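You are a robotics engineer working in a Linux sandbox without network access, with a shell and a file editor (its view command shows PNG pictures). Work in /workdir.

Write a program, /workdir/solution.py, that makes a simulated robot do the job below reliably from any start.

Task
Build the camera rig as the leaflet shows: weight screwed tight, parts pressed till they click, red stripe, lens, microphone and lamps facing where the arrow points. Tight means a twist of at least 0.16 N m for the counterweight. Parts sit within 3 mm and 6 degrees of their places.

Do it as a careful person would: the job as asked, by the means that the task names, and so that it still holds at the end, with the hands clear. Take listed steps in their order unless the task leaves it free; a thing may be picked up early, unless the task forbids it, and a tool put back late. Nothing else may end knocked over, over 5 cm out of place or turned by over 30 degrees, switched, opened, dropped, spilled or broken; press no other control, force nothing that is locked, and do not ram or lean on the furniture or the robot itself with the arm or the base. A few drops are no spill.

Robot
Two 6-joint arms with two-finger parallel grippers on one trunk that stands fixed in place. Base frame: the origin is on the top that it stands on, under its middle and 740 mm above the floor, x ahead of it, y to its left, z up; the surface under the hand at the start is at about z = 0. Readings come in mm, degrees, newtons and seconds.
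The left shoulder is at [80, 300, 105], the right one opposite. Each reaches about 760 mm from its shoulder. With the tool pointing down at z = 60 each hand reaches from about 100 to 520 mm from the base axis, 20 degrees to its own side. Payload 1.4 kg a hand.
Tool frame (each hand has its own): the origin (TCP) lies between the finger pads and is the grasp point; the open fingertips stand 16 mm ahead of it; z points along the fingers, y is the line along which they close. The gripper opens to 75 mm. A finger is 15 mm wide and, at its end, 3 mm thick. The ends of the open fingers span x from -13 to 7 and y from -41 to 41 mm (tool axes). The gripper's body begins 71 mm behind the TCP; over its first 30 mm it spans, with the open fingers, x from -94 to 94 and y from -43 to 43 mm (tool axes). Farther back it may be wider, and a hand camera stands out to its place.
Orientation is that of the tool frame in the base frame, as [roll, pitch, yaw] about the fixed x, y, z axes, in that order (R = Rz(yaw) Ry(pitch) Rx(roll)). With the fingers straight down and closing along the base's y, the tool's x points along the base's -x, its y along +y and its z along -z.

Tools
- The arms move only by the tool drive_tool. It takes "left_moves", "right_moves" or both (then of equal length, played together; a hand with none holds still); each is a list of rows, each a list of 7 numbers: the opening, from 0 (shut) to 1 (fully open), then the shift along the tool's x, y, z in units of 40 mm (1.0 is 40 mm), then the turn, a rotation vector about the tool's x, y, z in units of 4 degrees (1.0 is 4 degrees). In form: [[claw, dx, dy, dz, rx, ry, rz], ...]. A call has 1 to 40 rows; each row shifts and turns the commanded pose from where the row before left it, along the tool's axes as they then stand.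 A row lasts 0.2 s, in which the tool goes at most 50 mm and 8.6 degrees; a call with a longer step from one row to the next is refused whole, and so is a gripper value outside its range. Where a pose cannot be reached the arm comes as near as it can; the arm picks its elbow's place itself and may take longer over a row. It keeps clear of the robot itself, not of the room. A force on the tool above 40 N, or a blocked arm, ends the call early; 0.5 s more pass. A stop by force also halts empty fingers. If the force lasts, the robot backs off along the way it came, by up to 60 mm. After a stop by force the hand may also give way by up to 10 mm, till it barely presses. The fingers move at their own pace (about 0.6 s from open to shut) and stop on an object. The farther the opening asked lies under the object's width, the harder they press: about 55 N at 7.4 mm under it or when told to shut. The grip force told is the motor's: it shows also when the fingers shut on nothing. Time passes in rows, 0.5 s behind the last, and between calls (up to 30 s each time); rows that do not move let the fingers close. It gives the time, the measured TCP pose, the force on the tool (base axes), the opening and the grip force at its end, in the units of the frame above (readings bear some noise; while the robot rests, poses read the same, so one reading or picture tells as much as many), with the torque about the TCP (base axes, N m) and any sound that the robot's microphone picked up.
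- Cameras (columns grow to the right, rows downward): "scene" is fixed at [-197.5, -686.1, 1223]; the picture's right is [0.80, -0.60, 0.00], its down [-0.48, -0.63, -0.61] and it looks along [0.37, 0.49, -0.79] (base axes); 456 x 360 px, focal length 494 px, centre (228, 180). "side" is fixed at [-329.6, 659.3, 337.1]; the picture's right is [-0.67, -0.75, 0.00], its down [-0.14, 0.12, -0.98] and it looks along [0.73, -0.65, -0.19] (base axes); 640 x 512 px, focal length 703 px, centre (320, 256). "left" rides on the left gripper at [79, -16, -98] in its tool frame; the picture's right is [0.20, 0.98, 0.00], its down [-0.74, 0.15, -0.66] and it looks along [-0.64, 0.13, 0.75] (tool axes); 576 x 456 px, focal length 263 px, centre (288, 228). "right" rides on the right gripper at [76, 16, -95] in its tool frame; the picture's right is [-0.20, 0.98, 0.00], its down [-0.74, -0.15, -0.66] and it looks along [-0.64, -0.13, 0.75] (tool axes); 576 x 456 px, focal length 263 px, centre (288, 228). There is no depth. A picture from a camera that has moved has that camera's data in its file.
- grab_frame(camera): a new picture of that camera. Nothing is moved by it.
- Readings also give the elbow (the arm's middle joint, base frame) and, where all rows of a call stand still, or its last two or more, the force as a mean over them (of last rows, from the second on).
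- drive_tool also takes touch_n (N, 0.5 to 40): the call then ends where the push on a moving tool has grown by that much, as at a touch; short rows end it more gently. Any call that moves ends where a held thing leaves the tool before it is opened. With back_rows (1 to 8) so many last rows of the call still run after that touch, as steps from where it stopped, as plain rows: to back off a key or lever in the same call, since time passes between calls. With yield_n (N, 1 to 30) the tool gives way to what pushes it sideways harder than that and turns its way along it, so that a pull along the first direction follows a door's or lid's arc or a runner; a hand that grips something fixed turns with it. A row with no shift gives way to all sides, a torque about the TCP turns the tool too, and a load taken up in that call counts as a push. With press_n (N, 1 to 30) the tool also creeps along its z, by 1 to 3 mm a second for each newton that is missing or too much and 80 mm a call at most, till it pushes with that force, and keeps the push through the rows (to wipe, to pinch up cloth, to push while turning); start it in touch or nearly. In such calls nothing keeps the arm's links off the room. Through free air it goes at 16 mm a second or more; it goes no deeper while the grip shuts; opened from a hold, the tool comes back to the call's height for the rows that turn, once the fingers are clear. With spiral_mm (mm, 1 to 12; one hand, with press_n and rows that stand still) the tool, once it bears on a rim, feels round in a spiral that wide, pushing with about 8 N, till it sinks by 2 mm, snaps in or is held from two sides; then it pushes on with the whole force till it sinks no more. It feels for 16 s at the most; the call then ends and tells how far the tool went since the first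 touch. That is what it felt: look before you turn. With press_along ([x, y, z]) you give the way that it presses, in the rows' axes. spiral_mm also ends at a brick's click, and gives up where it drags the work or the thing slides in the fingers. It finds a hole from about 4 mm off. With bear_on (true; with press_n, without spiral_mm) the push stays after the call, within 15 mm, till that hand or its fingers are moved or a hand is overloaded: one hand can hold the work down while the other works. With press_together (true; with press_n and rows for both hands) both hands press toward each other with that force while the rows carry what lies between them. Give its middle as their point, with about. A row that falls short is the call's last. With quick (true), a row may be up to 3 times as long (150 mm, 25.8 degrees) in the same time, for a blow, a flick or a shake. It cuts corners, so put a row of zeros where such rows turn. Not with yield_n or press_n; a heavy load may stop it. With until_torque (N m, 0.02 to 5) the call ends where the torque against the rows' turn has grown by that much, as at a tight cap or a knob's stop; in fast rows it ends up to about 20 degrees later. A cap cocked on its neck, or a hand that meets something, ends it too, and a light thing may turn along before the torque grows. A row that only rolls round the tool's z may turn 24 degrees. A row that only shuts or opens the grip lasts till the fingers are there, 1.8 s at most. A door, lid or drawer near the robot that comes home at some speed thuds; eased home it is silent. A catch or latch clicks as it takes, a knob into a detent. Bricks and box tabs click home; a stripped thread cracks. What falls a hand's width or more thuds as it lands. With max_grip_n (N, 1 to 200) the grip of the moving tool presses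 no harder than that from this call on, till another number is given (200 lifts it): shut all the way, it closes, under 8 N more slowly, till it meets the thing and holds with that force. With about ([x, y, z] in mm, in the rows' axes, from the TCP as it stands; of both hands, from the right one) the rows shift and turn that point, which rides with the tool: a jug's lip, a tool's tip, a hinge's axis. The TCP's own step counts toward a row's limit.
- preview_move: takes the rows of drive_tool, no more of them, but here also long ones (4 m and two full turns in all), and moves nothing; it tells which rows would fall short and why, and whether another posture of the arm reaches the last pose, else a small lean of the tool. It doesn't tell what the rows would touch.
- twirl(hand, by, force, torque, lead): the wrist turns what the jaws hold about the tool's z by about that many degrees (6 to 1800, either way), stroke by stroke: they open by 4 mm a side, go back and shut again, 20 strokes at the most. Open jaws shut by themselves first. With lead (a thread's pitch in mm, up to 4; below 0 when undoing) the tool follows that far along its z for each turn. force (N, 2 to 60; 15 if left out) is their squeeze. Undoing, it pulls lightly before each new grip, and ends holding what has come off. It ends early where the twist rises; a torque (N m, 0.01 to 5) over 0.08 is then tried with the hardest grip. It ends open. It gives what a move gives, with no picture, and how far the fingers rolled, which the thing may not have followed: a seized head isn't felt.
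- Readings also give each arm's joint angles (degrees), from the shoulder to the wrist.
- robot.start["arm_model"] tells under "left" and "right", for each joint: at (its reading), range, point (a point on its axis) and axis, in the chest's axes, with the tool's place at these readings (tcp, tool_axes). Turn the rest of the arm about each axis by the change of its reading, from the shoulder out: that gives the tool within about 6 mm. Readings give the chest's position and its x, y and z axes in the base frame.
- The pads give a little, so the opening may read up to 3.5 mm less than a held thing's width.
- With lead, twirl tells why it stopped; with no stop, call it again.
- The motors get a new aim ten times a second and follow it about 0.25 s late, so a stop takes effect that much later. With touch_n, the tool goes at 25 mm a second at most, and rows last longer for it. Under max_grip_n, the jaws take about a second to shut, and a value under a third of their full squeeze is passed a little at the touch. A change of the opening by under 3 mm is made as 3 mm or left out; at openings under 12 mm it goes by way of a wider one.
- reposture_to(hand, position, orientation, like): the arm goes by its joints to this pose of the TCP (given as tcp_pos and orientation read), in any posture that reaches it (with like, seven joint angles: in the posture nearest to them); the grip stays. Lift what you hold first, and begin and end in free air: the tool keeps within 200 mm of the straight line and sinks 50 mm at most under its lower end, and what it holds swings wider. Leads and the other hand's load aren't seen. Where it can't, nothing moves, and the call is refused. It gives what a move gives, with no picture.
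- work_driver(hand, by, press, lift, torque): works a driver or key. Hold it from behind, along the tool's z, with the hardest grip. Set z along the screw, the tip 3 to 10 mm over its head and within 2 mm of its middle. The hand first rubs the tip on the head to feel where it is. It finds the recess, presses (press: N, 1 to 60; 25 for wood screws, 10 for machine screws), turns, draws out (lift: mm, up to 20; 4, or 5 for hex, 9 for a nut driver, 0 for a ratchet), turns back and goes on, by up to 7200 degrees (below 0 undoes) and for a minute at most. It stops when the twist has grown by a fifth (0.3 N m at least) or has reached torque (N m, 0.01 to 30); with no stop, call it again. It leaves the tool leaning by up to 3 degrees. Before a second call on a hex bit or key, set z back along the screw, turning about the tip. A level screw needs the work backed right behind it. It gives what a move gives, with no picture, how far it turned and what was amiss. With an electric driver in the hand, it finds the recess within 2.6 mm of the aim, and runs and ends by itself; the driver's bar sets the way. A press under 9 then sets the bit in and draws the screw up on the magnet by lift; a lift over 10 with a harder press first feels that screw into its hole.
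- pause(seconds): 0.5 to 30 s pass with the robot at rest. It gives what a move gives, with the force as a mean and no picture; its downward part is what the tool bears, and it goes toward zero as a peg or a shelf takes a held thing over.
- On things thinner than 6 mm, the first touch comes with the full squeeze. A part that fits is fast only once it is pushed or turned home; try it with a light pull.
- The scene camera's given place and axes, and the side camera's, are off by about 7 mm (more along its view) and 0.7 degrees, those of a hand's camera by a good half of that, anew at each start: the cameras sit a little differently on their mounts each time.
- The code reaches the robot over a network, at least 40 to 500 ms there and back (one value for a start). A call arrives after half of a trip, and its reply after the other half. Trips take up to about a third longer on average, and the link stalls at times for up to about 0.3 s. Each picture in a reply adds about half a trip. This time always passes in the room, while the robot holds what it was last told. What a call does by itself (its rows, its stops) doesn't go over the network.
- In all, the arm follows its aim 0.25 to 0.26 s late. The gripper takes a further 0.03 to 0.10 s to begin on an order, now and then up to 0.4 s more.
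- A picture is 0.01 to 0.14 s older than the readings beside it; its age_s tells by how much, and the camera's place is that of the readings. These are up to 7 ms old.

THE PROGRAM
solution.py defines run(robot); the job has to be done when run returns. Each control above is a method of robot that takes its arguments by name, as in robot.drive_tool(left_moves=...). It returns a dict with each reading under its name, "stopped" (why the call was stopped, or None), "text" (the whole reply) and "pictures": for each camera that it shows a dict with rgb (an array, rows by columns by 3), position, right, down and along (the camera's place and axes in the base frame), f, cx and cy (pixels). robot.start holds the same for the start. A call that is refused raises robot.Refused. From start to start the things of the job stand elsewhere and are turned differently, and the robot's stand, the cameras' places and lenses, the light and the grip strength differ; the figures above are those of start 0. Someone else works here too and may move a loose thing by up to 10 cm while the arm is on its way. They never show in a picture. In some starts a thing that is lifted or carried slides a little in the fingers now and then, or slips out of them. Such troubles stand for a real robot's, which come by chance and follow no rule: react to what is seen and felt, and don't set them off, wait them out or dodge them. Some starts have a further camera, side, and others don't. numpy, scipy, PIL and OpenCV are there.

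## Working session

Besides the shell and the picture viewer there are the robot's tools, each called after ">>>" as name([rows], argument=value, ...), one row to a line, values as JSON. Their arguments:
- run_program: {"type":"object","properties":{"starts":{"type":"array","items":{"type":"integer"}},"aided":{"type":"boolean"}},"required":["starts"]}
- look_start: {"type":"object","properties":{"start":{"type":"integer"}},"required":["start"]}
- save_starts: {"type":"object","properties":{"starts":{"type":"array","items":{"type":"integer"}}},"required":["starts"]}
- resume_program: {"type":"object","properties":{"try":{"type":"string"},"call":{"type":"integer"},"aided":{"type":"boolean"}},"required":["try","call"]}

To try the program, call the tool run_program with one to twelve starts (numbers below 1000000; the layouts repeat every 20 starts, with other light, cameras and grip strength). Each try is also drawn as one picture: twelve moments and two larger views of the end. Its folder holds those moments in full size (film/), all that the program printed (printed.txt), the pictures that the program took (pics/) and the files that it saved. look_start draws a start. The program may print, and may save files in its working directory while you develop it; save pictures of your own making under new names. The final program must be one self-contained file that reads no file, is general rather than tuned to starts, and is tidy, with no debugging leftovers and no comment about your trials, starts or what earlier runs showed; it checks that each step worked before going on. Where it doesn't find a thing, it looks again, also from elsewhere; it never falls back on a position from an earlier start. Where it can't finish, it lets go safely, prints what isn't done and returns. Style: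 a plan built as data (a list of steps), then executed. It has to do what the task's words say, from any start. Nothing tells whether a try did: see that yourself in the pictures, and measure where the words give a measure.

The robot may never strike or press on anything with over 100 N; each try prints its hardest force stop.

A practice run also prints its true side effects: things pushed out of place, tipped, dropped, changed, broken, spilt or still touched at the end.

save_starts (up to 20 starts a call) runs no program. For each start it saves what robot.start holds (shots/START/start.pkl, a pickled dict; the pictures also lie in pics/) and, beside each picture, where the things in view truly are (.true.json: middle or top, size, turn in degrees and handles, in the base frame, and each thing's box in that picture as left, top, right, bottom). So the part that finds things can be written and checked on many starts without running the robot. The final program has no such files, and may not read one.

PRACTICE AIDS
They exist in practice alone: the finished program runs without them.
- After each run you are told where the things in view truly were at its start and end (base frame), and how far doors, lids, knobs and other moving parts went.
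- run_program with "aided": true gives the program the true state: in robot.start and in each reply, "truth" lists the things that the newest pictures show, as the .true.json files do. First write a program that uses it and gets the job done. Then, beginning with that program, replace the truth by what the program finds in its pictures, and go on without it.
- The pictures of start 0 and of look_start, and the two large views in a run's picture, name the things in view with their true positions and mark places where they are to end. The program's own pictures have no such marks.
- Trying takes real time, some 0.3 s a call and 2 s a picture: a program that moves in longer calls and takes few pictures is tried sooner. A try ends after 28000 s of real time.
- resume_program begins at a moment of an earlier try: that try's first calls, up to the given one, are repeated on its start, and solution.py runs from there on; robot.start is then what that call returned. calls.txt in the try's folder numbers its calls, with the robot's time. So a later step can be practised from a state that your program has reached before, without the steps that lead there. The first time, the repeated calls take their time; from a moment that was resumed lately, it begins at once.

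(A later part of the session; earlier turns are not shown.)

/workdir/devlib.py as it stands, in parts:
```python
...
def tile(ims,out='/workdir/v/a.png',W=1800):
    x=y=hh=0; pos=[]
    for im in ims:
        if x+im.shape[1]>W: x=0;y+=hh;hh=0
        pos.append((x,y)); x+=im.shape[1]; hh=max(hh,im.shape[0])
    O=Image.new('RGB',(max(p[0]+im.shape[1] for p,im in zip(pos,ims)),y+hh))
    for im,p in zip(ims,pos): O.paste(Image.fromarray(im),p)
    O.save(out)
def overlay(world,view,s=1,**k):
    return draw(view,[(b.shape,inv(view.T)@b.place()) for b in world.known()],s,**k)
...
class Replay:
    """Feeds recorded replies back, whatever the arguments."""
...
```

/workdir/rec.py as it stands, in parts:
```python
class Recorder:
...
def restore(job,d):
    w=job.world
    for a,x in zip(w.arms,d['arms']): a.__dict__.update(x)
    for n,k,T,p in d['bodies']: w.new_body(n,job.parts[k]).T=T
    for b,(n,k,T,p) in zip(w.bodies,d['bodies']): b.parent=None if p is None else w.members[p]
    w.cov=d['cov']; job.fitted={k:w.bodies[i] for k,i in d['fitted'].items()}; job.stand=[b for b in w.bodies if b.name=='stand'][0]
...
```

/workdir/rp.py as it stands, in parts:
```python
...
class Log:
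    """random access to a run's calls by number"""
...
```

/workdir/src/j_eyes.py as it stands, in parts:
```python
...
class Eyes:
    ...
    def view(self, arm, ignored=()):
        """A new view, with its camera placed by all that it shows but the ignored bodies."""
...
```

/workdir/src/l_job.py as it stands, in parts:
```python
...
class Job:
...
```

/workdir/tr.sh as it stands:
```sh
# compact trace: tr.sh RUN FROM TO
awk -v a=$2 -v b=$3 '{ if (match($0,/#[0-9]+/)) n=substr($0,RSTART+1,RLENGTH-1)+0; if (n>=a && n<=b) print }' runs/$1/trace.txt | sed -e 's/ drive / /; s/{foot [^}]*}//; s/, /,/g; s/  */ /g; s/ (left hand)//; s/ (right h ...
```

```bash
cd /workdir && bash tr.sh 013_start1 41 113 | grep -v look | cut -c1-250; ls runs runs/013_start1
```

```text
 #41 pause r 0 {'seconds': 0.5} [230.3,-499.9,232.6] F [0.69,-0.32,0.69] o 0.0 M [-0.01,0.0,0.0] 
 #42 r 21 [279.9,-145.2,90.7] F [0.3,-0.9,1.6] o 60.8 {weig 297 -137 26 y-16 t0} 
 CHECK weight moved [-0.4,0.5,-0.0,-0.0,-0.0,-0.0] est [297.6,-137.8,26.1,-0.0,-0.0,-102.8] true [297.0,-137.0,26.0] y -16.0 t 0
 #44 r 4 [290.8,-137.6,56.7] F [0.2,0.3,1.5] o 60.8 {weig 297 -137 26 y-16 t0} 
 #45 r 5 [294.9,-135.2,37.5] F [-0.9,-0.9,1.6] o 60.8 {weig 297 -137 26 y-16 t0} 
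 #46 r 1 [294.5,-134.9,37.1] F [0.26,-0.23,2.9] o 47.1 {weig 297 -137 26 y-16 t0} 
 #47 r 4 [292.8,-136.9,58.6] F [0.9,1.2,-6.1] o 47.1 {weig 294 -139 47 y-16 t1} 
 CHECK weight moved [-0.2,0.3,-0.4,-0.0,-0.1,-0.0] est [295.2,-139.1,46.1,-0.6,-0.6,-102.6] true [294.0,-139.0,47.0] y -16.0 t 1
 #49 r 27 [379.3,31.3,100.7] F [5.0,5.2,-2.0] o 47.1 {weig 380 30 87 y-3 t0} 
 #50 l 30 [244.7,65.3,117.5] F [-0.3,-0.7,1.6] o 0.0 {weig 380 30 86 y-3 t0} 
 CHECK foot moved [-0.3,0.1,-0.0,0.0,0.0,-0.0] est [319.0,28.4,27.0,-0.0,0.0,-90.1] true [318.0,30.0,28.0] y -90.0 t 0
 CHECK weight moved [0.3,-0.3,0.1,-0.3,-0.2,-0.0] est [380.4,28.2,85.9,-0.2,-0.2,-89.9] true [380.0,30.0,86.0] y -3.0 t 0
 #53 r 7 [380.0,31.3,74.6] F [1.9,2.8,-2.6] o 47.1 {weig 380 30 60 y-4 t0} 
 CHECK weight moved [0.1,-0.2,-0.1,-0.0,0.1,0.0] est [381.4,28.3,60.4,-0.5,-0.2,-89.9] true [380.0,30.0,60.0] y -3.0 t 0
 ENTER from [0.1,0.2,17.5,-0.5,-0.3,0.2]
 #56 r 10 {'touch_n': 6} [379.1,29.8,70.5] F [4.5,3.4,-3.5] o 47.1 M [-0.06,0.0,0.0] STOP 3: the force on the tool changed by as much as was asked; the commanded pose now lies on the row's line,as far along as the tool got {weig 3
 #57 r 6 {'press_n': 8,'spiral_mm': 4} [380.8,29.6,60.5] F [-1.12,0.67,5.7] o 47.1 M [-0.51,-0.22,0.0] the right tool went since the first touch: [0.3,0.1,-1.4] {weig 380 30 49 y-1 t0} 
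 #58 r 4 {'touch_n': 6} [380.2,30.5,60.8] F [-2.7,-1.4,0.2] o 47.1 M [-0.14,-0.09,0.02] STOP 3: the force on the tool changed by as much as was asked; the commanded pose now lies on the row's line,as far along as the tool got {wei
 ENTERED [0.3,1.4,3.3,0.2,1.6,-0.4]
 #59 r 1 [379.7,31.0,61.1] F [0.06,0.4,0.03] o 63.1 {weig 380 30 49 y-1 t0} 
 #60 r 3 [377.6,24.9,76.6] F [0.4,1.4,-0.6] o 63.1 {weig 380 30 49 y-1 t0} 
 #61 r 4 [370.2,19.2,113.8] F [2.9,2.7,-1.6] o 63.1 {weig 380 30 49 y-1 t0} 
left 240
 #62 r 26 [229.8,-505.7,234.8] F [2.2,-1.6,2.2] o 63.1 {weig 380 30 49 y-1 t0} 
 #63 l 31 [381.5,37.5,103.8] F [-2.4,0.8,-1.1] o 61.9 {weig 380 30 49 y-1 t0} 
 CHECK weight moved [-0.0,-0.0,-0.0,0.0,-0.0,0.0] est [381.1,28.4,48.9,0.0,0.1,-90.1] true [380.0,30.0,49.0] y -1.0 t 0
 #65 l 3 [383.2,36.4,69.7] F [-3.8,1.9,1.2] o 61.9 {weig 380 30 49 y-1 t0} 
 #66 l 6 [381.5,37.2,50.1] F [-0.6,1.0,0.2] o 61.9 {weig 380 30 49 y-1 t0} 
 #67 l 1 [381.7,37.5,49.7] F [3.16,-1.91,2.35] o 47.1 {weig 380 30 49 y-1 t0} 
 #68 l 40 {'until_torque': 0.25} [382.3,37.8,52.4] F [2.3,-0.2,0.6] o 47.1 M [-0.12,-0.13,-0.02] STOP 12: the torque grew by the amount asked {weig 380 30 49 y-48 t0} 
stroke 0 0.25 45 stopped in row 12: the torque grew by the amount asked; the commanded pose is now the measured one [-0.12,-0.13,-0.02] {weig 380 30 49 y-48 t0} 
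 #69 l 1 [382.3,37.8,52.4] F [0.39,-0.24,0.29] o 60.0 {weig 380 30 49 y-48 t0} 
 #70 l 10 [380.9,38.1,48.1] F [3.8,-2.6,-0.3] o 60.0 {weig 380 30 49 y-48 t0} 
 #71 l 1 [381.6,37.9,48.4] F [-3.23,2.44,-0.22] o 47.1 {weig 380 30 49 y-48 t0} 
 #72 l 40 {'until_torque': 0.5} [386.2,38.8,50.5] F [6.1,-5.6,0.2] o 47.1 M [0.33,0.42,0.07] {weig 380 30 48 y115 t0} 
 #73 l 8 {'until_torque': 0.5} [385.4,39.1,47.9] F [5.1,-4.7,-0.5] o 47.1 M [-0.15,-0.07,0.05] {weig 380 30 48 y76 t0} 
stroke 1 0.5 235 None [-0.15,-0.07,0.05] {weig 380 30 48 y76 t0} 
 #74 l 1 [385.4,39.1,48.0] F [3.51,-3.14,-0.47] o 60.0 {weig 380 30 48 y76 t0} 
 #75 l 40 [382.4,39.0,51.7] F [3.6,-2.4,0.3] o 60.0 {weig 380 30 48 y76 t0} 
 #76 l 8 [381.7,38.8,50.0] F [-1.8,1.5,-0.7] o 60.0 {weig 380 30 48 y76 t0} 
 #77 l 1 [381.8,38.7,49.9] F [1.32,-0.41,0.28] o 47.5 {weig 380 30 48 y76 t0} 
 #78 l 40 {'until_torque': 0.5} [386.0,38.7,51.7] F [-5.6,5.2,-0.3] o 47.5 M [-0.4,-0.56,0.07] {weig 380 30 47 y-120 t0} 
 #79 l 8 {'until_torque': 0.5} [385.1,39.3,49.1] F [5.3,-6.0,4.0] o 47.5 M [0.2,0.25,0.07] {weig 380 30 47 y-160 t0} 
stroke 2 0.5 235 None [0.2,0.25,0.07] {weig 380 30 47 y-160 t0} 
 #80 l 1 [385.1,39.8,48.3] F [0.37,-0.77,0.57] o 60.4 {weig 380 30 47 y-161 t0} 
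 #81 l 40 [382.8,37.6,49.6] F [-4.3,3.0,-1.7] o 60.4 {weig 380 30 47 y-161 t0} 
 #82 l 8 [382.2,37.5,47.0] F [-3.8,4.4,-1.7] o 60.4 {weig 380 30 47 y-161 t0} 
 #83 l 1 [381.9,37.9,47.1] F [-2.23,1.92,-0.03] o 47.5 {weig 380 30 47 y-161 t0} 
 #84 l 40 {'until_torque': 0.5} [386.3,38.7,49.7] F [4.1,-3.6,2.2] o 47.5 M [-0.2,-0.13,0.09] {weig 380 30 46 y4 t0} 
 #85 l 8 {'until_torque': 0.5} [385.4,38.6,46.9] F [-2.3,3.4,-1.9] o 47.5 M [-0.45,-0.35,0.07] {weig 380 30 46 y-36 t0} 
stroke 3 0.5 235 None [-0.45,-0.35,0.07] {weig 380 30 46 y-36 t0} 
 #86 l 1 [385.7,38.6,47.2] F [0.82,-0.79,-1.01] o 60.4 {weig 380 30 46 y-36 t0} 
 #87 l 40 [381.7,38.3,49.7] F [5.9,-3.5,0.7] o 60.4 {weig 380 30 46 y-36 t0} 
 #88 l 8 [381.2,39.2,47.6] F [5.0,-3.2,-1.0] o 60.4 {weig 380 30 46 y-36 t0} 
 #89 l 1 [381.6,38.7,48.4] F [-1.19,1.52,-0.12] o 47.5 {weig 380 30 46 y-36 t0} 
 #90 l 40 {'until_torque': 0.5} [385.7,38.4,50.0] F [0.9,-1.5,3.7] o 47.5 M [-0.34,-0.22,0.01] {weig 380 30 45 y131 t0} 
 #91 l 8 {'until_torque': 0.5} [385.4,39.2,47.4] F [6.1,-5.3,3.6] o 47.5 M [0.19,0.31,0.11] {weig 380 30 45 y91 t0} 
stroke 4 0.5 235 None [0.19,0.31,0.11] {weig 380 30 45 y91 t0} 
 #92 l 1 [385.9,40.0,47.2] F [-0.7,0.17,0.99] o 60.4 {weig 380 30 45 y90 t0} 
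 #93 l 40 [381.0,37.4,46.0] F [6.7,-4.4,0.0] o 60.4 {weig 380 30 45 y90 t0} 
 #94 l 8 [380.5,37.0,44.4] F [5.3,-3.9,0.6] o 60.4 {weig 380 30 45 y90 t0} 
 #95 l 1 [381.2,38.7,45.7] F [1.7,-2.6,1.1] o 60.4 {weig 380 30 45 y90 t0} 
 #96 l 1 [382.2,38.1,45.6] F [-2.87,1.35,0.01] o 47.1 {weig 380 30 45 y90 t0} 
 #97 l 40 {'until_torque': 0.5} [386.1,39.5,48.0] F [-6.5,7.5,-1.6] o 47.1 M [-0.38,-0.42,0.08] {weig 380 30 44 y-104 t0} 
 #98 l 8 {'until_torque': 0.5} [385.8,39.0,45.8] F [6.0,-5.1,-0.3] o 47.1 M [0.15,0.29,0.08] {weig 380 30 44 y-144 t0} 
stroke 5 0.5 235 None [0.15,0.29,0.08] {weig 380 30 44 y-144 t0} 
 #99 l 1 [386.0,39.5,46.0] F [4.21,-4.09,0.31] o 60.0 {weig 380 30 44 y-144 t0} 
 #100 l 40 [381.2,38.5,48.4] F [5.3,-3.7,0.5] o 60.0 {weig 380 30 44 y-144 t0} 
 #101 l 8 [381.6,38.0,45.3] F [2.8,-1.9,0.6] o 60.0 {weig 380 30 44 y-144 t0} 
 #102 l 1 [381.8,37.9,45.7] F [-0.93,0.9,-0.13] o 47.1 {weig 380 30 44 y-144 t0} 
 #103 l 40 {'until_torque': 0.5} [385.9,38.7,47.4] F [0.0,1.1,0.9] o 47.1 M [0.25,0.61,0.17] {weig 380 30 43 y21 t0} 
 #104 l 8 {'until_torque': 0.5} [385.6,38.9,45.4] F [-6.3,5.3,0.2] o 47.1 M [-0.76,-0.65,-0.16] STOP 7: the torque grew by the amount asked {weig 380 30 43 y-4 t0} 
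stroke 6 0.5 220 stopped in row 7: the torque grew by the amount asked; the commanded pose is now the measured one [-0.76,-0.65,-0.16] {weig 380 30 43 y-4 t0} 
 #105 l 1 [385.6,39.1,45.2] F [0.36,-0.17,0.18] o 60.0 {weig 380 30 43 y-4 t0} 
 #106 l 40 [381.3,37.6,45.7] F [1.2,-1.0,-1.2] o 60.0 {weig 380 30 43 y-4 t0} 
 #107 l 5 [380.9,37.8,44.5] F [-3.3,2.4,-1.6] o 60.0 {weig 380 30 43 y-4 t0} 
 #108 l 1 [381.1,37.7,44.8] F [-0.03,0.4,0.41] o 47.5 {weig 380 30 43 y-4 t0} 
 #109 l 40 {'until_torque': 0.75} [386.5,40.2,45.8] F [0.6,2.5,0.2] o 47.1 M [0.12,0.28,0.6] {weig 377 21 43 y-12 t0} 
 #110 l 8 {'until_torque': 0.75} [388.6,41.5,44.8] F [-8.1,8.5,-0.4] o 47.1 M [-0.32,-0.62,-0.14] STOP 3: the torque grew by the amount asked {weig 377 21 43 y-10 t0} 
stroke 7 0.75 195 stopped in row 3: the torque grew by the amount asked; the commanded pose is now the measured one [-0.32,-0.62,-0.14] {weig 377 21 43 y-10 t0} 
 #111 l 1 [388.9,41.5,46.6] F [-4.26,4.2,-1.9] o 60.0 {weig 377 21 43 y-10 t0} 
 #112 l 5 [388.2,42.8,96.0] F [-0.5,0.8,-1.5] o 60.0 {weig 377 21 43 y-10 t0} 
 CHECK foot moved [0.9,-2.4,0.1,-0.0,0.1,-7.6] est [316.7,27.6,27.1,-0.0,0.1,-97.8] true [316.0,29.0,28.0] y -98.0 t 0
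CHECKPOINT 1 113
STEP column
runs:
002_start1
003_start1
004_start1
005_start1
006_start1
007_start0
007_start3
008_start1
009_start1
010_start1
011_start1
012_start1
013_start1

runs/013_start1:
calls.txt
checks.pkl
ck_1.pkl
ck_2.pkl
ck_3.pkl
ck_4.pkl
film
film.png
log.pkl
pics
printed.txt
solution.py
trace.txt
```

```bash
cd /workdir && grep -l "twirl" runs/*/calls.txt; grep -h -i "twirl" runs/*/trace.txt runs/*/printed.txt | cut -c1-420 | head -20; python3 - <<'E'
import pickle
log=pickle.load(open('runs/013_start1/log.pkl','rb'))
for i in (64,69,130):
    n,k,r=log[i]; print(n,{a:b for a,b in k.items() if 'moves' not in a}); print([k for k in r.keys()]); print(r['text'][:1500])
    if i==64: print(r['truth'][:3])
E
```

```text
runs/008_start1/calls.txt
runs/010_start1/calls.txt
  #74 twirl r 0 {'by': 1800, 'torque': 0.25, 'lead': 2.0} [380.8, 35.5, 69.3] F [-5.5, -6.8, -5.4] o 47.9 the arm has no room for the strokes fingers rolled: 30.0 | strokes: 1 | stopped: the arm has no room for the strokes
  #75 twirl r 0 {'by': 1800, 'torque': 0.25, 'lead': 2.0} [380.7, 34.9, 68.6] F [2.53, 2.09, -2.83] o 47.9 the arm has no room for the strokes fingers rolled: 0.0 | strokes: 0 | stopped: the arm has no room for the strokes
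  #76 twirl r 0 {'by': 1800, 'torque': 0.25, 'lead': 2.0} [379.9, 34.5, 66.5] F [3.99, 4.29, -3.59] o 47.9 the arm has no room for the strokes fingers rolled: 0.0 | strokes: 0 | stopped: the arm has no room for the strokes
drive_tool {'until_torque': 0.5}
['stopped', 'text', 'clock', 'left_tcp_pos', 'left_orientation', 'left_contact_force', 'left_moment', 'left_opening', 'left_grip_force', 'left_joint angles', 'left_elbow', 'right_tcp_pos', 'right_orientation', 'right_contact_force', 'right_moment', 'right_opening', 'right_grip_force', 'right_joint angles', 'right_elbow', "left joints allow a turn about the tool's z of", 'chest position', 'chest axes', 'stopped in row 7 (left hand)', 'truth', 'pictures']
clock: 338.8
left_tcp_pos: [385.6, 38.9, 45.4]
left_orientation: [-176.2, 0.5, 38.8]
left_contact_force: [-6.3, 5.3, 0.2]
left_moment: [-0.76, -0.65, -0.16]
left_opening: 47.1
left_grip_force: 58.5
left_joint angles: [44.7, 36.2, 0.0, 74.9, 72.7, 89.9, -96.6]
left_elbow: [185.2, 176.1, 317.9]
right_tcp_pos: [229.5, -505.6, 234.8]
right_orientation: [-179.1, 31.4, 132.7]
right_contact_force: [-0.1, 0.7, 0.2]
right_moment: [0.0, 0.0, -0.02]
right_opening: 63.1
right_grip_force: 0.0
right_joint angles: [-50.5, -15.6, 0.0, 95.1, 69.1, 89.2, -2.8]
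right_elbow: [28.0, -261.0, 358.9]
left joints allow a turn about the tool's z of: [20.0, -220.0]
chest position: [-0.2, 0.1, 105.1]
chest axes: [[1.0, 0.0, 0.0], [0.0, 1.0, 0.0], [0.0, 0.0, 1.0]]
stopped in row 7 (left hand): the torque grew by the amount asked; the commanded pose is now the measured one
[{'name': 'rig foot', 'centre': [318.0, 30.0, 28.0], 'size': [150.0, 180.0, 35.0], 'yaw': -90.0, 'tilt': 0, 'foot_top_z': [10.0, 45.0]}, {'name': 'lamp filter', 'centre': [273.0, -260.0, 49.0], 'size': [62.0, 4.0, 70.0], 'yaw': -90.0, 'tilt': 0, 'foot_top_z': [14.0, 84.0]}, {'name': 'lamp filter', 'centre': [323.0, -260.0, 49.0], 'size': [62.0, 4.0, 70.0], 'yaw': -90.0, 'tilt': 0, 'foot_top_z': [14.0, 84.0]}]
drive_tool {'until_torque': 0.75}
['stopped', 'text', 'clock', 'left_tcp_pos', 'left_orientation', 'left_contact_force', 'left_moment', 'left_opening', 'left_grip_force', 'left_joint angles', 'left_elbow', 'right_tcp_pos', 'right_orientation', 'right_contact_force', 'right_moment', 'right_opening', 'right_grip_force', 'right_joint angles', 'right_elbow', "left joints allow a turn about the tool's z of", 'chest position', 'chest axes', 'truth', 'pictures']
clock: 360.7
left_tcp_pos: [386.5, 40.2, 45.8]
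left_orientation: [-176.1, -1.1, 67.3]
left_contact_force: [0.6, 2.5, 0.2]
left_moment: [0.12, 0.28, 0.6]
left_opening: 47.1
left_grip_force: 56.4
left_joint angles: [44.0, 42.0, 0.0, 65.6, 76.5, 89.6, -68.7]
left_elbow: [201.0, 163.0, 301.0]
right_tcp_pos: [229.5, -505.6, 234.8]
right_orientation: [-179.1, 31.4, 132.7]
right_contact_force: [0.1, 1.1, 0.3]
right_moment: [0.0, -0.01, 0.0]
right_opening: 63.1
right_grip_force: 0.0
right_joint angles: [-50.5, -15.6, 0.0, 95.1, 69.1, 89.2, -2.8]
right_elbow: [28.0, -261.0, 358.9]
left joints allow a turn about the tool's z of: [40.0, -200.0]
chest position: [-0.2, 0.1, 105.1]
chest axes: [[1.0, 0.0, 0.0], [0.0, 1.0, 0.0], [0.0, 0.0, 1.0]]
drive_tool {}
['stopped', 'text', 'clock', 'left_tcp_pos', 'left_orientation', 'left_contact_force', 'left_mean force', 'left_moment', 'left_opening', 'left_grip_force', 'left_joint angles', 'left_elbow', 'right_tcp_pos', 'right_orientation', 'right_contact_force', 'right_mean force', 'right_moment', 'right_opening', 'right_grip_force', 'right_joint angles', 'right_elbow', "right joints allow a turn about the tool's z of", 'chest position', 'chest axes', 'heard', 'truth', 'pictures']
clock: 481.8
left_tcp_pos: [203.8, 52.0, 199.3]
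left_orientation: [118.5, 27.8, 99.7]
left_contact_force: [0.0, -0.3, 0.4]
left_mean force: [0.24, 0.17, 0.04]
left_moment: [0.01, -0.02, 0.04]
left_opening: 0.0
left_grip_force: 38.7
left_joint angles: [90.0, -2.2, 0.0, 107.2, 65.4, 154.6, 20.3]
left_elbow: [59.9, 290.0, 369.1]
right_tcp_pos: [299.3, 29.8, 148.5]
right_orientation: [-179.5, 30.5, -96.0]
right_contact_force: [-0.7, -2.1, 20.4]
right_mean force: [-1.22, -1.92, 21.06]
right_moment: [0.06, -0.01, -0.04]
right_opening: 29.6
right_grip_force: 58.0
right_joint angles: [50.6, 13.7, 0.0, 85.8, 54.1, 74.2, -29.6]
right_elbow: [111.8, -236.0, 361.9]
right joints allow a turn about the tool's z of: [150.0, -90.0]
chest position: [-0.2, 0.1, 105.1]
chest axes: [[1.0, 0.0, 0.0002], [0.0, 1.0, 0.0], [-0.0002, 0.0, 1.0]]
heard: snap
```

```bash
cd /workdir && bash tr.sh 013_start1 114 141 | grep -v look | cut -c1-250; tail -5 runs/013_start1/calls.txt; cat runs/013_start1/printed.txt | tail -5 | cut -c1-300
```

```text
 #114 l 32 [269.8,199.0,130.1] F [0.2,0.6,2.3] o 48.3 {colu 268 170 65 y-90 t0} 
 CHECK column moved [-0.2,0.1,-0.0,0.0,0.0,0.1] est [268.7,169.1,65.0,0.0,0.0,-178.8] true [268.0,170.0,65.0] y -90.0 t 0
 #116 l 3 [271.1,183.7,99.9] F [0.8,0.2,1.8] o 48.3 {colu 268 170 65 y-90 t0} 
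 #117 l 1 [268.9,183.5,99.1] F [-0.1,1.7,-0.1] o 48.3 {colu 268 170 65 y-90 t0} 
 #118 l 5 [269.0,176.4,82.7] F [-3.7,1.4,-1.3] o 48.3 {colu 268 170 65 y-90 t0} 
 #119 l 1 [268.8,175.0,82.5] F [-1.5,2.5,0.4] o 48.3 {colu 268 170 65 y-90 t0} 
 #120 l 1 [269.7,174.9,82.7] F [-0.67,0.32,0.07] o 25.5 {colu 268 170 65 y-90 t0} 
 #121 l 4 [269.4,174.5,106.1] F [-1.3,1.0,-2.1] o 25.5 {colu 267 170 88 y-90 t0} 
 CHECK column moved [-1.0,-0.4,-0.2,-0.2,0.6,0.5] est [267.8,168.5,88.3,-0.5,0.7,-178.3] true [267.0,170.0,88.0] y -90.0 t 0
 #123 l 15 [309.7,45.0,141.4] F [-1.1,2.4,-2.7] o 25.5 {colu 302 33 126 y-9 t1} 
 #124 r 21 [295.4,-85.1,139.4] F [2.1,-0.8,0.7] o 0.0 {colu 302 33 126 y-9 t1} 
 CHECK foot moved [0.2,0.1,-0.0,0.0,-0.2,0.0] est [316.7,27.8,26.9,-0.0,-0.2,-97.8] true [316.0,29.0,28.0] y -98.0 t 0
 CHECK column moved [-0.1,-0.4,0.1,0.2,-0.0,-0.2] est [302.7,32.0,125.8,-0.2,0.1,-98.5] true [302.0,33.0,126.0] y -9.0 t 1
 #127 l 6 [309.7,43.3,119.5] F [1.7,-0.9,0.4] o 25.5 {colu 302 31 104 y-9 t1} 
 CHECK column moved [-0.0,-0.1,-0.1,-0.1,-0.0,-0.2] est [303.0,30.3,103.6,-0.3,-0.1,-98.1] true [302.0,31.0,104.0] y -9.0 t 1
 #130 l 1 [308.7,43.8,117.1] F [2.7,-1.8,-0.2] o 25.5 {colu 301 32 101 y-8 t0} 
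 #131 l 1 [308.3,42.9,117.5] F [-2.0,3.6,-4.3] o 25.5 {colu 301 30 102 y-8 t0} 
 ENTER from [-0.3,0.0,19.5,0.0,0.1,0.1]
 #132 l 8 {'touch_n': 6} [307.5,43.8,114.7] F [1.2,-1.4,0.1] o 25.5 M [0.07,0.04,0.01] STOP 4: the force on the tool changed by as much as was asked; the commanded pose now lies on the row's line,as far along as the tool got {colu
 #133 l 6 {'press_n': 8,'spiral_mm': 4} [308.3,45.9,97.0] F [-0.99,0.35,7.86] o 25.5 M [0.42,0.38,0.07] the left tool went since the first touch: [-0.7,1.2,-1.0] | heard: snap | STOP 6: it sank and bears again,or is held from two 
 #134 l 2 {'touch_n': 6} [308.4,46.1,97.2] F [3.6,-6.5,2.4] o 25.5 M [0.68,0.32,0.26] STOP 2: the force on the tool changed by as much as was asked; the commanded pose now lies on the row's line,as far along as the tool got {colu 
 ENTERED [-1.4,2.8,0.2,2.3,-1.4,0.1]
 #135 l 2 [309.0,45.3,96.7] F [0.65,-1.43,-0.42] o 25.5 {colu 301 31 82 y-8 t1} 
 #136 l 1 [309.0,45.3,96.7] F [0.47,-1.43,-0.86] o 25.5 {colu 301 31 82 y-8 t1} 
 #137 l 1 [309.4,45.8,96.7] F [0.9,-1.94,-0.33] o 49.8 {colu 301 31 82 y-8 t0} 
 #138 l 3 [297.6,48.8,112.6] F [0.5,0.5,-1.4] o 49.8 {colu 301 31 82 y-8 t0} 
 #139 l 3 [281.3,50.5,143.8] F [0.0,1.9,-3.3] o 49.8 {colu 301 31 82 y-8 t0} 
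 CHECK foot moved [-0.0,0.1,0.0,-0.0,-0.0,0.0] est [316.7,27.9,26.9,0.0,-0.2,-97.8] true [316.0,29.0,28.0] y -98.0 t 0
CHECKPOINT 2 141
STEP cross rail
204 559.0 s drive_tool
205 560.3 s drive_tool
206 561.6 s drive_tool
207 561.7 s grab_frame
208 562.4 s grab_frame
CHECKPOINT 2 141
STEP cross rail
CHECKPOINT 3 176
STEP camera
CHECKPOINT 4 208
```

```bash
cd /workdir && grep look runs/013_start1/trace.txt | awk 'NR%2==0' | cut -c1-190 | head -40; cat truthworld.py t14.py t12.py load.py rp.py
```

```text
  #43 look r foot:190/0.98 boar:109/1.00 colu:9/1.00 rail:139/0.99 lamp:125/0.97 lamp:197/0.89 micr:52/0.99 weig:98/0.81
  #48 look r foot:175/0.99 boar:76/1.00 rail:121/0.98 lamp:97/0.99 lamp:128/0.82 micr:57/0.98 weig:73/0.61 | dweig [-0.2, 0.3, -0.4, -0.0, -0.1, -0.0]
  #52 look l foot:184/0.97 boar:46/0.94 colu:91/0.89 rail:181/0.93 lamp:138/0.96 lamp:41/1.00
  #52 look l foot:183/0.98 boar:47/0.93 colu:91/0.89 rail:181/0.93 lamp:128/0.99 lamp:35/1.00 | dweig [-0.0, 0.1, -0.1, 0.2, 0.1, -0.0]
  #55 look l foot:179/0.98 boar:47/0.93 colu:91/0.89 rail:155/0.93 lamp:128/0.99 lamp:30/1.00
  #55 look l foot:180/0.98 boar:47/0.93 colu:90/0.90 rail:155/0.93 lamp:128/0.99 lamp:30/1.00 weig:10/1.00 | dweig [-0.1, 0.1, -0.1, 0.2, 0.2, 0.0]
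  #64 look l foot:305/1.00 boar:150/1.00 rail:251/0.88 weig:86/0.48
  #113 look l foot:294/0.24 boar:143/0.96 rail:276/0.89 weig:89/0.08
  #115 look l foot:84/0.99 boar:87/0.96 colu:150/0.98 rail:217/0.98 came:68/0.95 lamp:46/0.99 weig:22/0.57
  #122 look l foot:64/0.99 boar:70/1.00 rail:234/0.98 came:57/0.91 weig:43/0.61
  #125 look l foot:139/0.97 boar:56/1.00 rail:224/0.99 lamp:34/1.00 micr:77/0.90 weig:23/0.58
  #126 look l foot:139/0.97 boar:56/1.00 colu:108/0.88 rail:224/0.99 lamp:34/1.00 micr:77/0.90 weig:24/0.56 | dcolu [-0.1, -0.0, -0.0, -0.0, 0.0, 0.2]
  #128 look l foot:125/1.00 boar:31/1.00 rail:216/0.97 lamp:44/1.00 micr:79/0.87 weig:20/0.52
  #129 look l foot:125/1.00 boar:31/1.00 colu:108/0.86 rail:216/0.97 lamp:44/1.00 micr:79/0.87 weig:20/0.53 | dcolu [-0.0, 0.0, -0.0, -0.0, 0.0, 0.2]
  #140 look l foot:128/1.00 boar:28/1.00 colu:137/0.82 rail:227/0.97 came:16/1.00 lamp:69/0.99 micr:76/0.89 weig:20/0.63
  #141 look l foot:128/1.00 boar:28/1.00 colu:137/0.82 rail:227/0.97 came:16/1.00 lamp:70/0.99 micr:75/0.89 weig:17/0.61
  #144 look r foot:85/0.45 boar:119/1.00 colu:46/0.18 rail:78/1.00 came:78/0.87 micr:18/1.00 weig:92/0.74
  #150 look r foot:79/0.39 boar:41/1.00 came:79/0.95 weig:92/0.64
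  #153 look r foot:71/1.00 boar:146/1.00 came:75/0.91 micr:11/0.99 weig:20/1.00
  #154 look r foot:71/1.00 boar:146/1.00 rail:92/0.94 came:75/0.90 micr:11/0.99 weig:20/1.00 | drail [0.0, 0.0, 0.0, 0.1, -0.1, -0.1]
  #157 look r foot:112/1.00 boar:149/1.00 came:67/0.90 weig:25/1.00
  #158 look r foot:112/1.00 boar:149/1.00 rail:93/0.85 came:67/0.90 weig:25/1.00 | drail [0.0, 0.1, 0.0, 0.1, -0.0, -0.0]
  #175 look r foot:126/1.00 boar:156/1.00 rail:59/0.99 came:64/0.94 micr:20/0.88 weig:79/0.46
  #176 look r foot:126/1.00 boar:155/1.00 rail:59/1.00 came:64/0.94 micr:19/0.88 weig:79/0.46
  #180 look l foot:40/0.55 boar:135/0.88 rail:57/0.87 came:239/0.63 micr:39/0.84
  #186 look l foot:10/0.42 boar:141/0.96 rail:28/0.86
  #189 look l foot:73/1.00 boar:136/1.00 colu:13/0.12 rail:37/1.00 lamp:35/1.00 lamp:10/1.00 weig:48/0.83
  #190 look l foot:73/1.00 boar:136/1.00 colu:13/0.12 rail:36/0.99 came:100/0.79 lamp:35/1.00 lamp:10/1.00 weig:48/0.83 | dcame [0.0, -0.0, -0.2, -0.2, 0.0, 0.1]
  #193 look l foot:105/1.00 boar:150/1.00 lamp:39/1.00 lamp:10/1.00 weig:87/0.48
  #194 look l foot:105/1.00 boar:150/1.00 came:124/0.81 lamp:39/1.00 lamp:10/1.00 weig:87/0.49 | dcame [0.1, 0.0, -0.0, 0.0, 0.0, 0.0]
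  #207 look l foot:70/1.00 boar:114/1.00 colu:10/0.02 came:171/0.93 lamp:80/0.99 lamp:22/1.00 weig:45/0.76
  #208 look l foot:70/1.00 boar:114/1.00 colu:12/0.03 came:171/0.93 lamp:80/0.99 lamp:22/1.00 weig:45/0.76
from load import *
class Fake:
    def __init__(s,k): s.start=pickle.load(open(f'/workdir/shots/{k}/start.pkl','rb'))
def truth_list(k):
    T={}
    for f in glob.glob(f'/workdir/shots/{k}/pics/*.true.json'):
        for t in json.load(open(f))['things']:
            if t['name'] in NAMES: T[t['name']+str(t['centre'])]=t
    return list(T.values())
def truth_world(k,P):
    w=World(Fake(k))
    for t in truth_list(k):
        n=NAMES[t['name']]
        if n=='tub': part=P['long tub' if t['size'][0]>250 else 'short tub']
        else: part=P[n]
        R=rot(EZ,t['yaw']); mid=part.shape.middle
        if n=='leaflet': mid=np.array((0,96.5,133))
        if t['tilt']>80: R=R@(rot(EX,90) if t['centre'][2]<20 else rot(EY,90))
        T=pose(np.array(t['centre'])-R@mid,R)
        if n=='tub': T[2,3]=0
        if n in('lamp','weight','camera') and 3<t['tilt']<80: T[2,3]=10 if n=='lamp' else T[2,3]
        w.put(w.new_body(n,part),T,FLAT)
    if not any(b.name=='board' for b in w.bodies):
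        f=[b for b in w.bodies if b.name=='foot'][0]
        w.put(w.new_body('board',P['board']),pose(f.T[:3,3]+(35,0,-10),rot(EZ,-90)),FLAT)
    return w
from truthworld import *
P=make_parts()
SEATS=[('weight','foot',(0,62,17),14),('column','foot',(0,-15,17),18.3),('rail','column',(0,0,99.7),10),('camera','rail',(0,0,16.1),8.4),('microphone','camera',(0,-.4,65.4),8),('lamp','rail',(115,0,16.1),12),('lamp','rail',(-115,0,16.1),12),('filter','lamp0',(0,-6.7,43.8),44),('filter','lamp1',(0,-6.7,43.8),44)]
only=sys.argv[1]
for k in map(int,sys.argv[2:]):
    w=truth_world(k,P); done={'foot':[b for b in w.bodies if b.name=='foot'][0]}; out=[]; t0=time.time()
    st=[b for b in w.bodies if b.name=='stand']; site=(done['foot'].place()@pose((0,-15,0)),(-140,-15,0),(140,15,100))
    for n,on,seat,d in SEATS:
        if on not in done: continue
        goal=done[on].place()@pose(seat); cands=[b for b in w.bodies if b.name==n and b not in done.values()]
        if not cands: out.append(n[:4]+':unseen'); continue
        b=min(cands,key=lambda b:norm(b.middle()-goal[:3,3]) if n!='filter' else Mover(w,b,12).leg(Target([goal],d)).cost); s=n[:4]+':'
        wanted=b.part.grasps[:,2,2]<-.999 if n=='weight' else True
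        try:
            for i in range(5 if only in('all',n) else 0):
                M=Mover(w,b,12 if n=='filter' else 0); L=M.towards(Target([goal],d,wanted),site,Target([st[0].place()@pose(x) for x in SLOTS],12) if n=='filter' else None)
                tilt=angle_between(L.hold[:3,2],-EZ)
                s+='%s%d/%.0f%s/%.1f>'%(L.arm.name[0],[g for g in dict.fromkeys(b.part.grips)].index(b.part.grips[L.grasp]),tilt,'s' if gap(L.hold,L.take)[1]>1 else '',L.cost)
                if L.last: break
                if L.next: s+='H'+str(M.meeting(L)[:3,3].round().astype(int)); b.parent=L.next.arm; b.T=inv(L.next.hold); continue
                b.T=L.place; b.parent=None; s+=str(L.place[:2,3].round().astype(int))+('' if L.place[2,2]>.9 else 'L')
        except Failure as e: s+='FAIL'
        b.T=goal; b.parent=None; done[n if n not in('lamp','filter') else n+str(int(n+'0' in done))]=b
        if only in('all',n): out.append(s)
    print(k,'%.0fs'%(time.time()-t0),' '.join(out),flush=True)
from load import *
P=make_parts()
for run_ in sys.argv[1:]:
    t=time.time()
    r=Replay(run_); w=World(r); V=survey_views(r,w); E=Eyes(w,None,P)
    B=lambda n:w.new_body(n,P[n])
    E.calibrate(V,B('foot'),B('board')); t1=time.time()
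    E.find_filters(B('stand'),[B('filter'),B('filter')],V)
    E.find_furniture(V); t2=time.time()
    for n in ['column','rail','camera','lamp','lamp','microphone','weight']: E.find(B(n),V)
    print(run_,'%.0f %.0f %.0f'%(t1-t,t2-t1,time.time()-t2),compare(w,r.truth()))
tile([overlay(w,V[i]) for i in (0,4,9,13,15,17)])
import glob,pickle,json,time,sys
for _f in sorted(glob.glob('/workdir/src/*.py')): exec(compile(open(_f).read(),_f,'exec'))
exec(compile(open('/workdir/devlib.py').read(),'devlib.py','exec'))
from load import *
exec(open('/workdir/rec.py').read()); TRACE=False
class Log:
    """random access to a run's calls by number"""
    def __init__(s,run):
        s.dir=f'/workdir/runs/{run}'; s.log=pickle.load(open(s.dir+'/log.pkl','rb')); s.start=s.log[0][2]
        s.first=len(open(s.dir+'/calls.txt').read().strip().split('\n'))-(len(s.log)-1)
    def __getitem__(s,n): return s.log[n-s.first]
def resumed(run,ck,ckrun=None):
    L=Log(run); d=pickle.load(open(f'/workdir/runs/{ckrun or run}/ck_{ck}.pkl','rb'))
    r=Replay.__new__(Replay); r.log=L.log; r.start=L.start; r.i=d['count']+1-L.first
    rec=Recorder(r,d['start'],d['count']); job=Job(rec); restore(job,d); return job,L
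class Stop(Exception): pass
def views_at(job,calls,todo,draw_=None):
    out=[]; w=job.world; fit=w.fit
    def f(view,doubtful=(),**k):
        s=fit(view,doubtful,**k)
        if w.robot.count in calls:
            out.append(draw_(w,view,s) if draw_ else overlay(w,view,1.5))
            if w.robot.count>=max(calls): raise Stop
        return s
    w.fit=f
    try: todo()
    except Stop: pass
    return out
```

```bash
cd /workdir && cat > t24.py <<'E'
from rp import *
def at_check(run,n,P=None):
    """job restored just before the check that takes picture n"""
    L=Log(run); C=pickle.load(open(L.dir+'/checks.pkl','rb'))
    d,arms,bodies=[c for c in C if c[0]['count']<n][-1]
    st=L.start if L.first==0 else pickle.load(open(sorted(glob.glob(L.dir+'/ck_*.pkl'))[0],'rb'))['start']
    r=Replay.__new__(Replay); r.log=L.log; r.start=st; r.i=d['count']+1-L.first
    job=Job(Recorder(r,st,d['count'])); restore(job,d); w=job.world
    return job,[w.arms[a] for a in arms],[w.bodies[b] for b in bodies]
if __name__=='__main__':
    ims=[]
    for n in map(int,sys.argv[2:]):
        job,arms,bodies=at_check(sys.argv[1],n); w=job.world
        vs=[job.eyes.view(a) for a in arms]; v=vs[min(len(vs)-1,n-(w.robot.count-len(vs))-1)]
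        ims.append(overlay(w,v,1.5))
    tile(ims,W=1730)
E
python3 t24.py 013_start1 64 144 180 189
```

```text
(no output)
```

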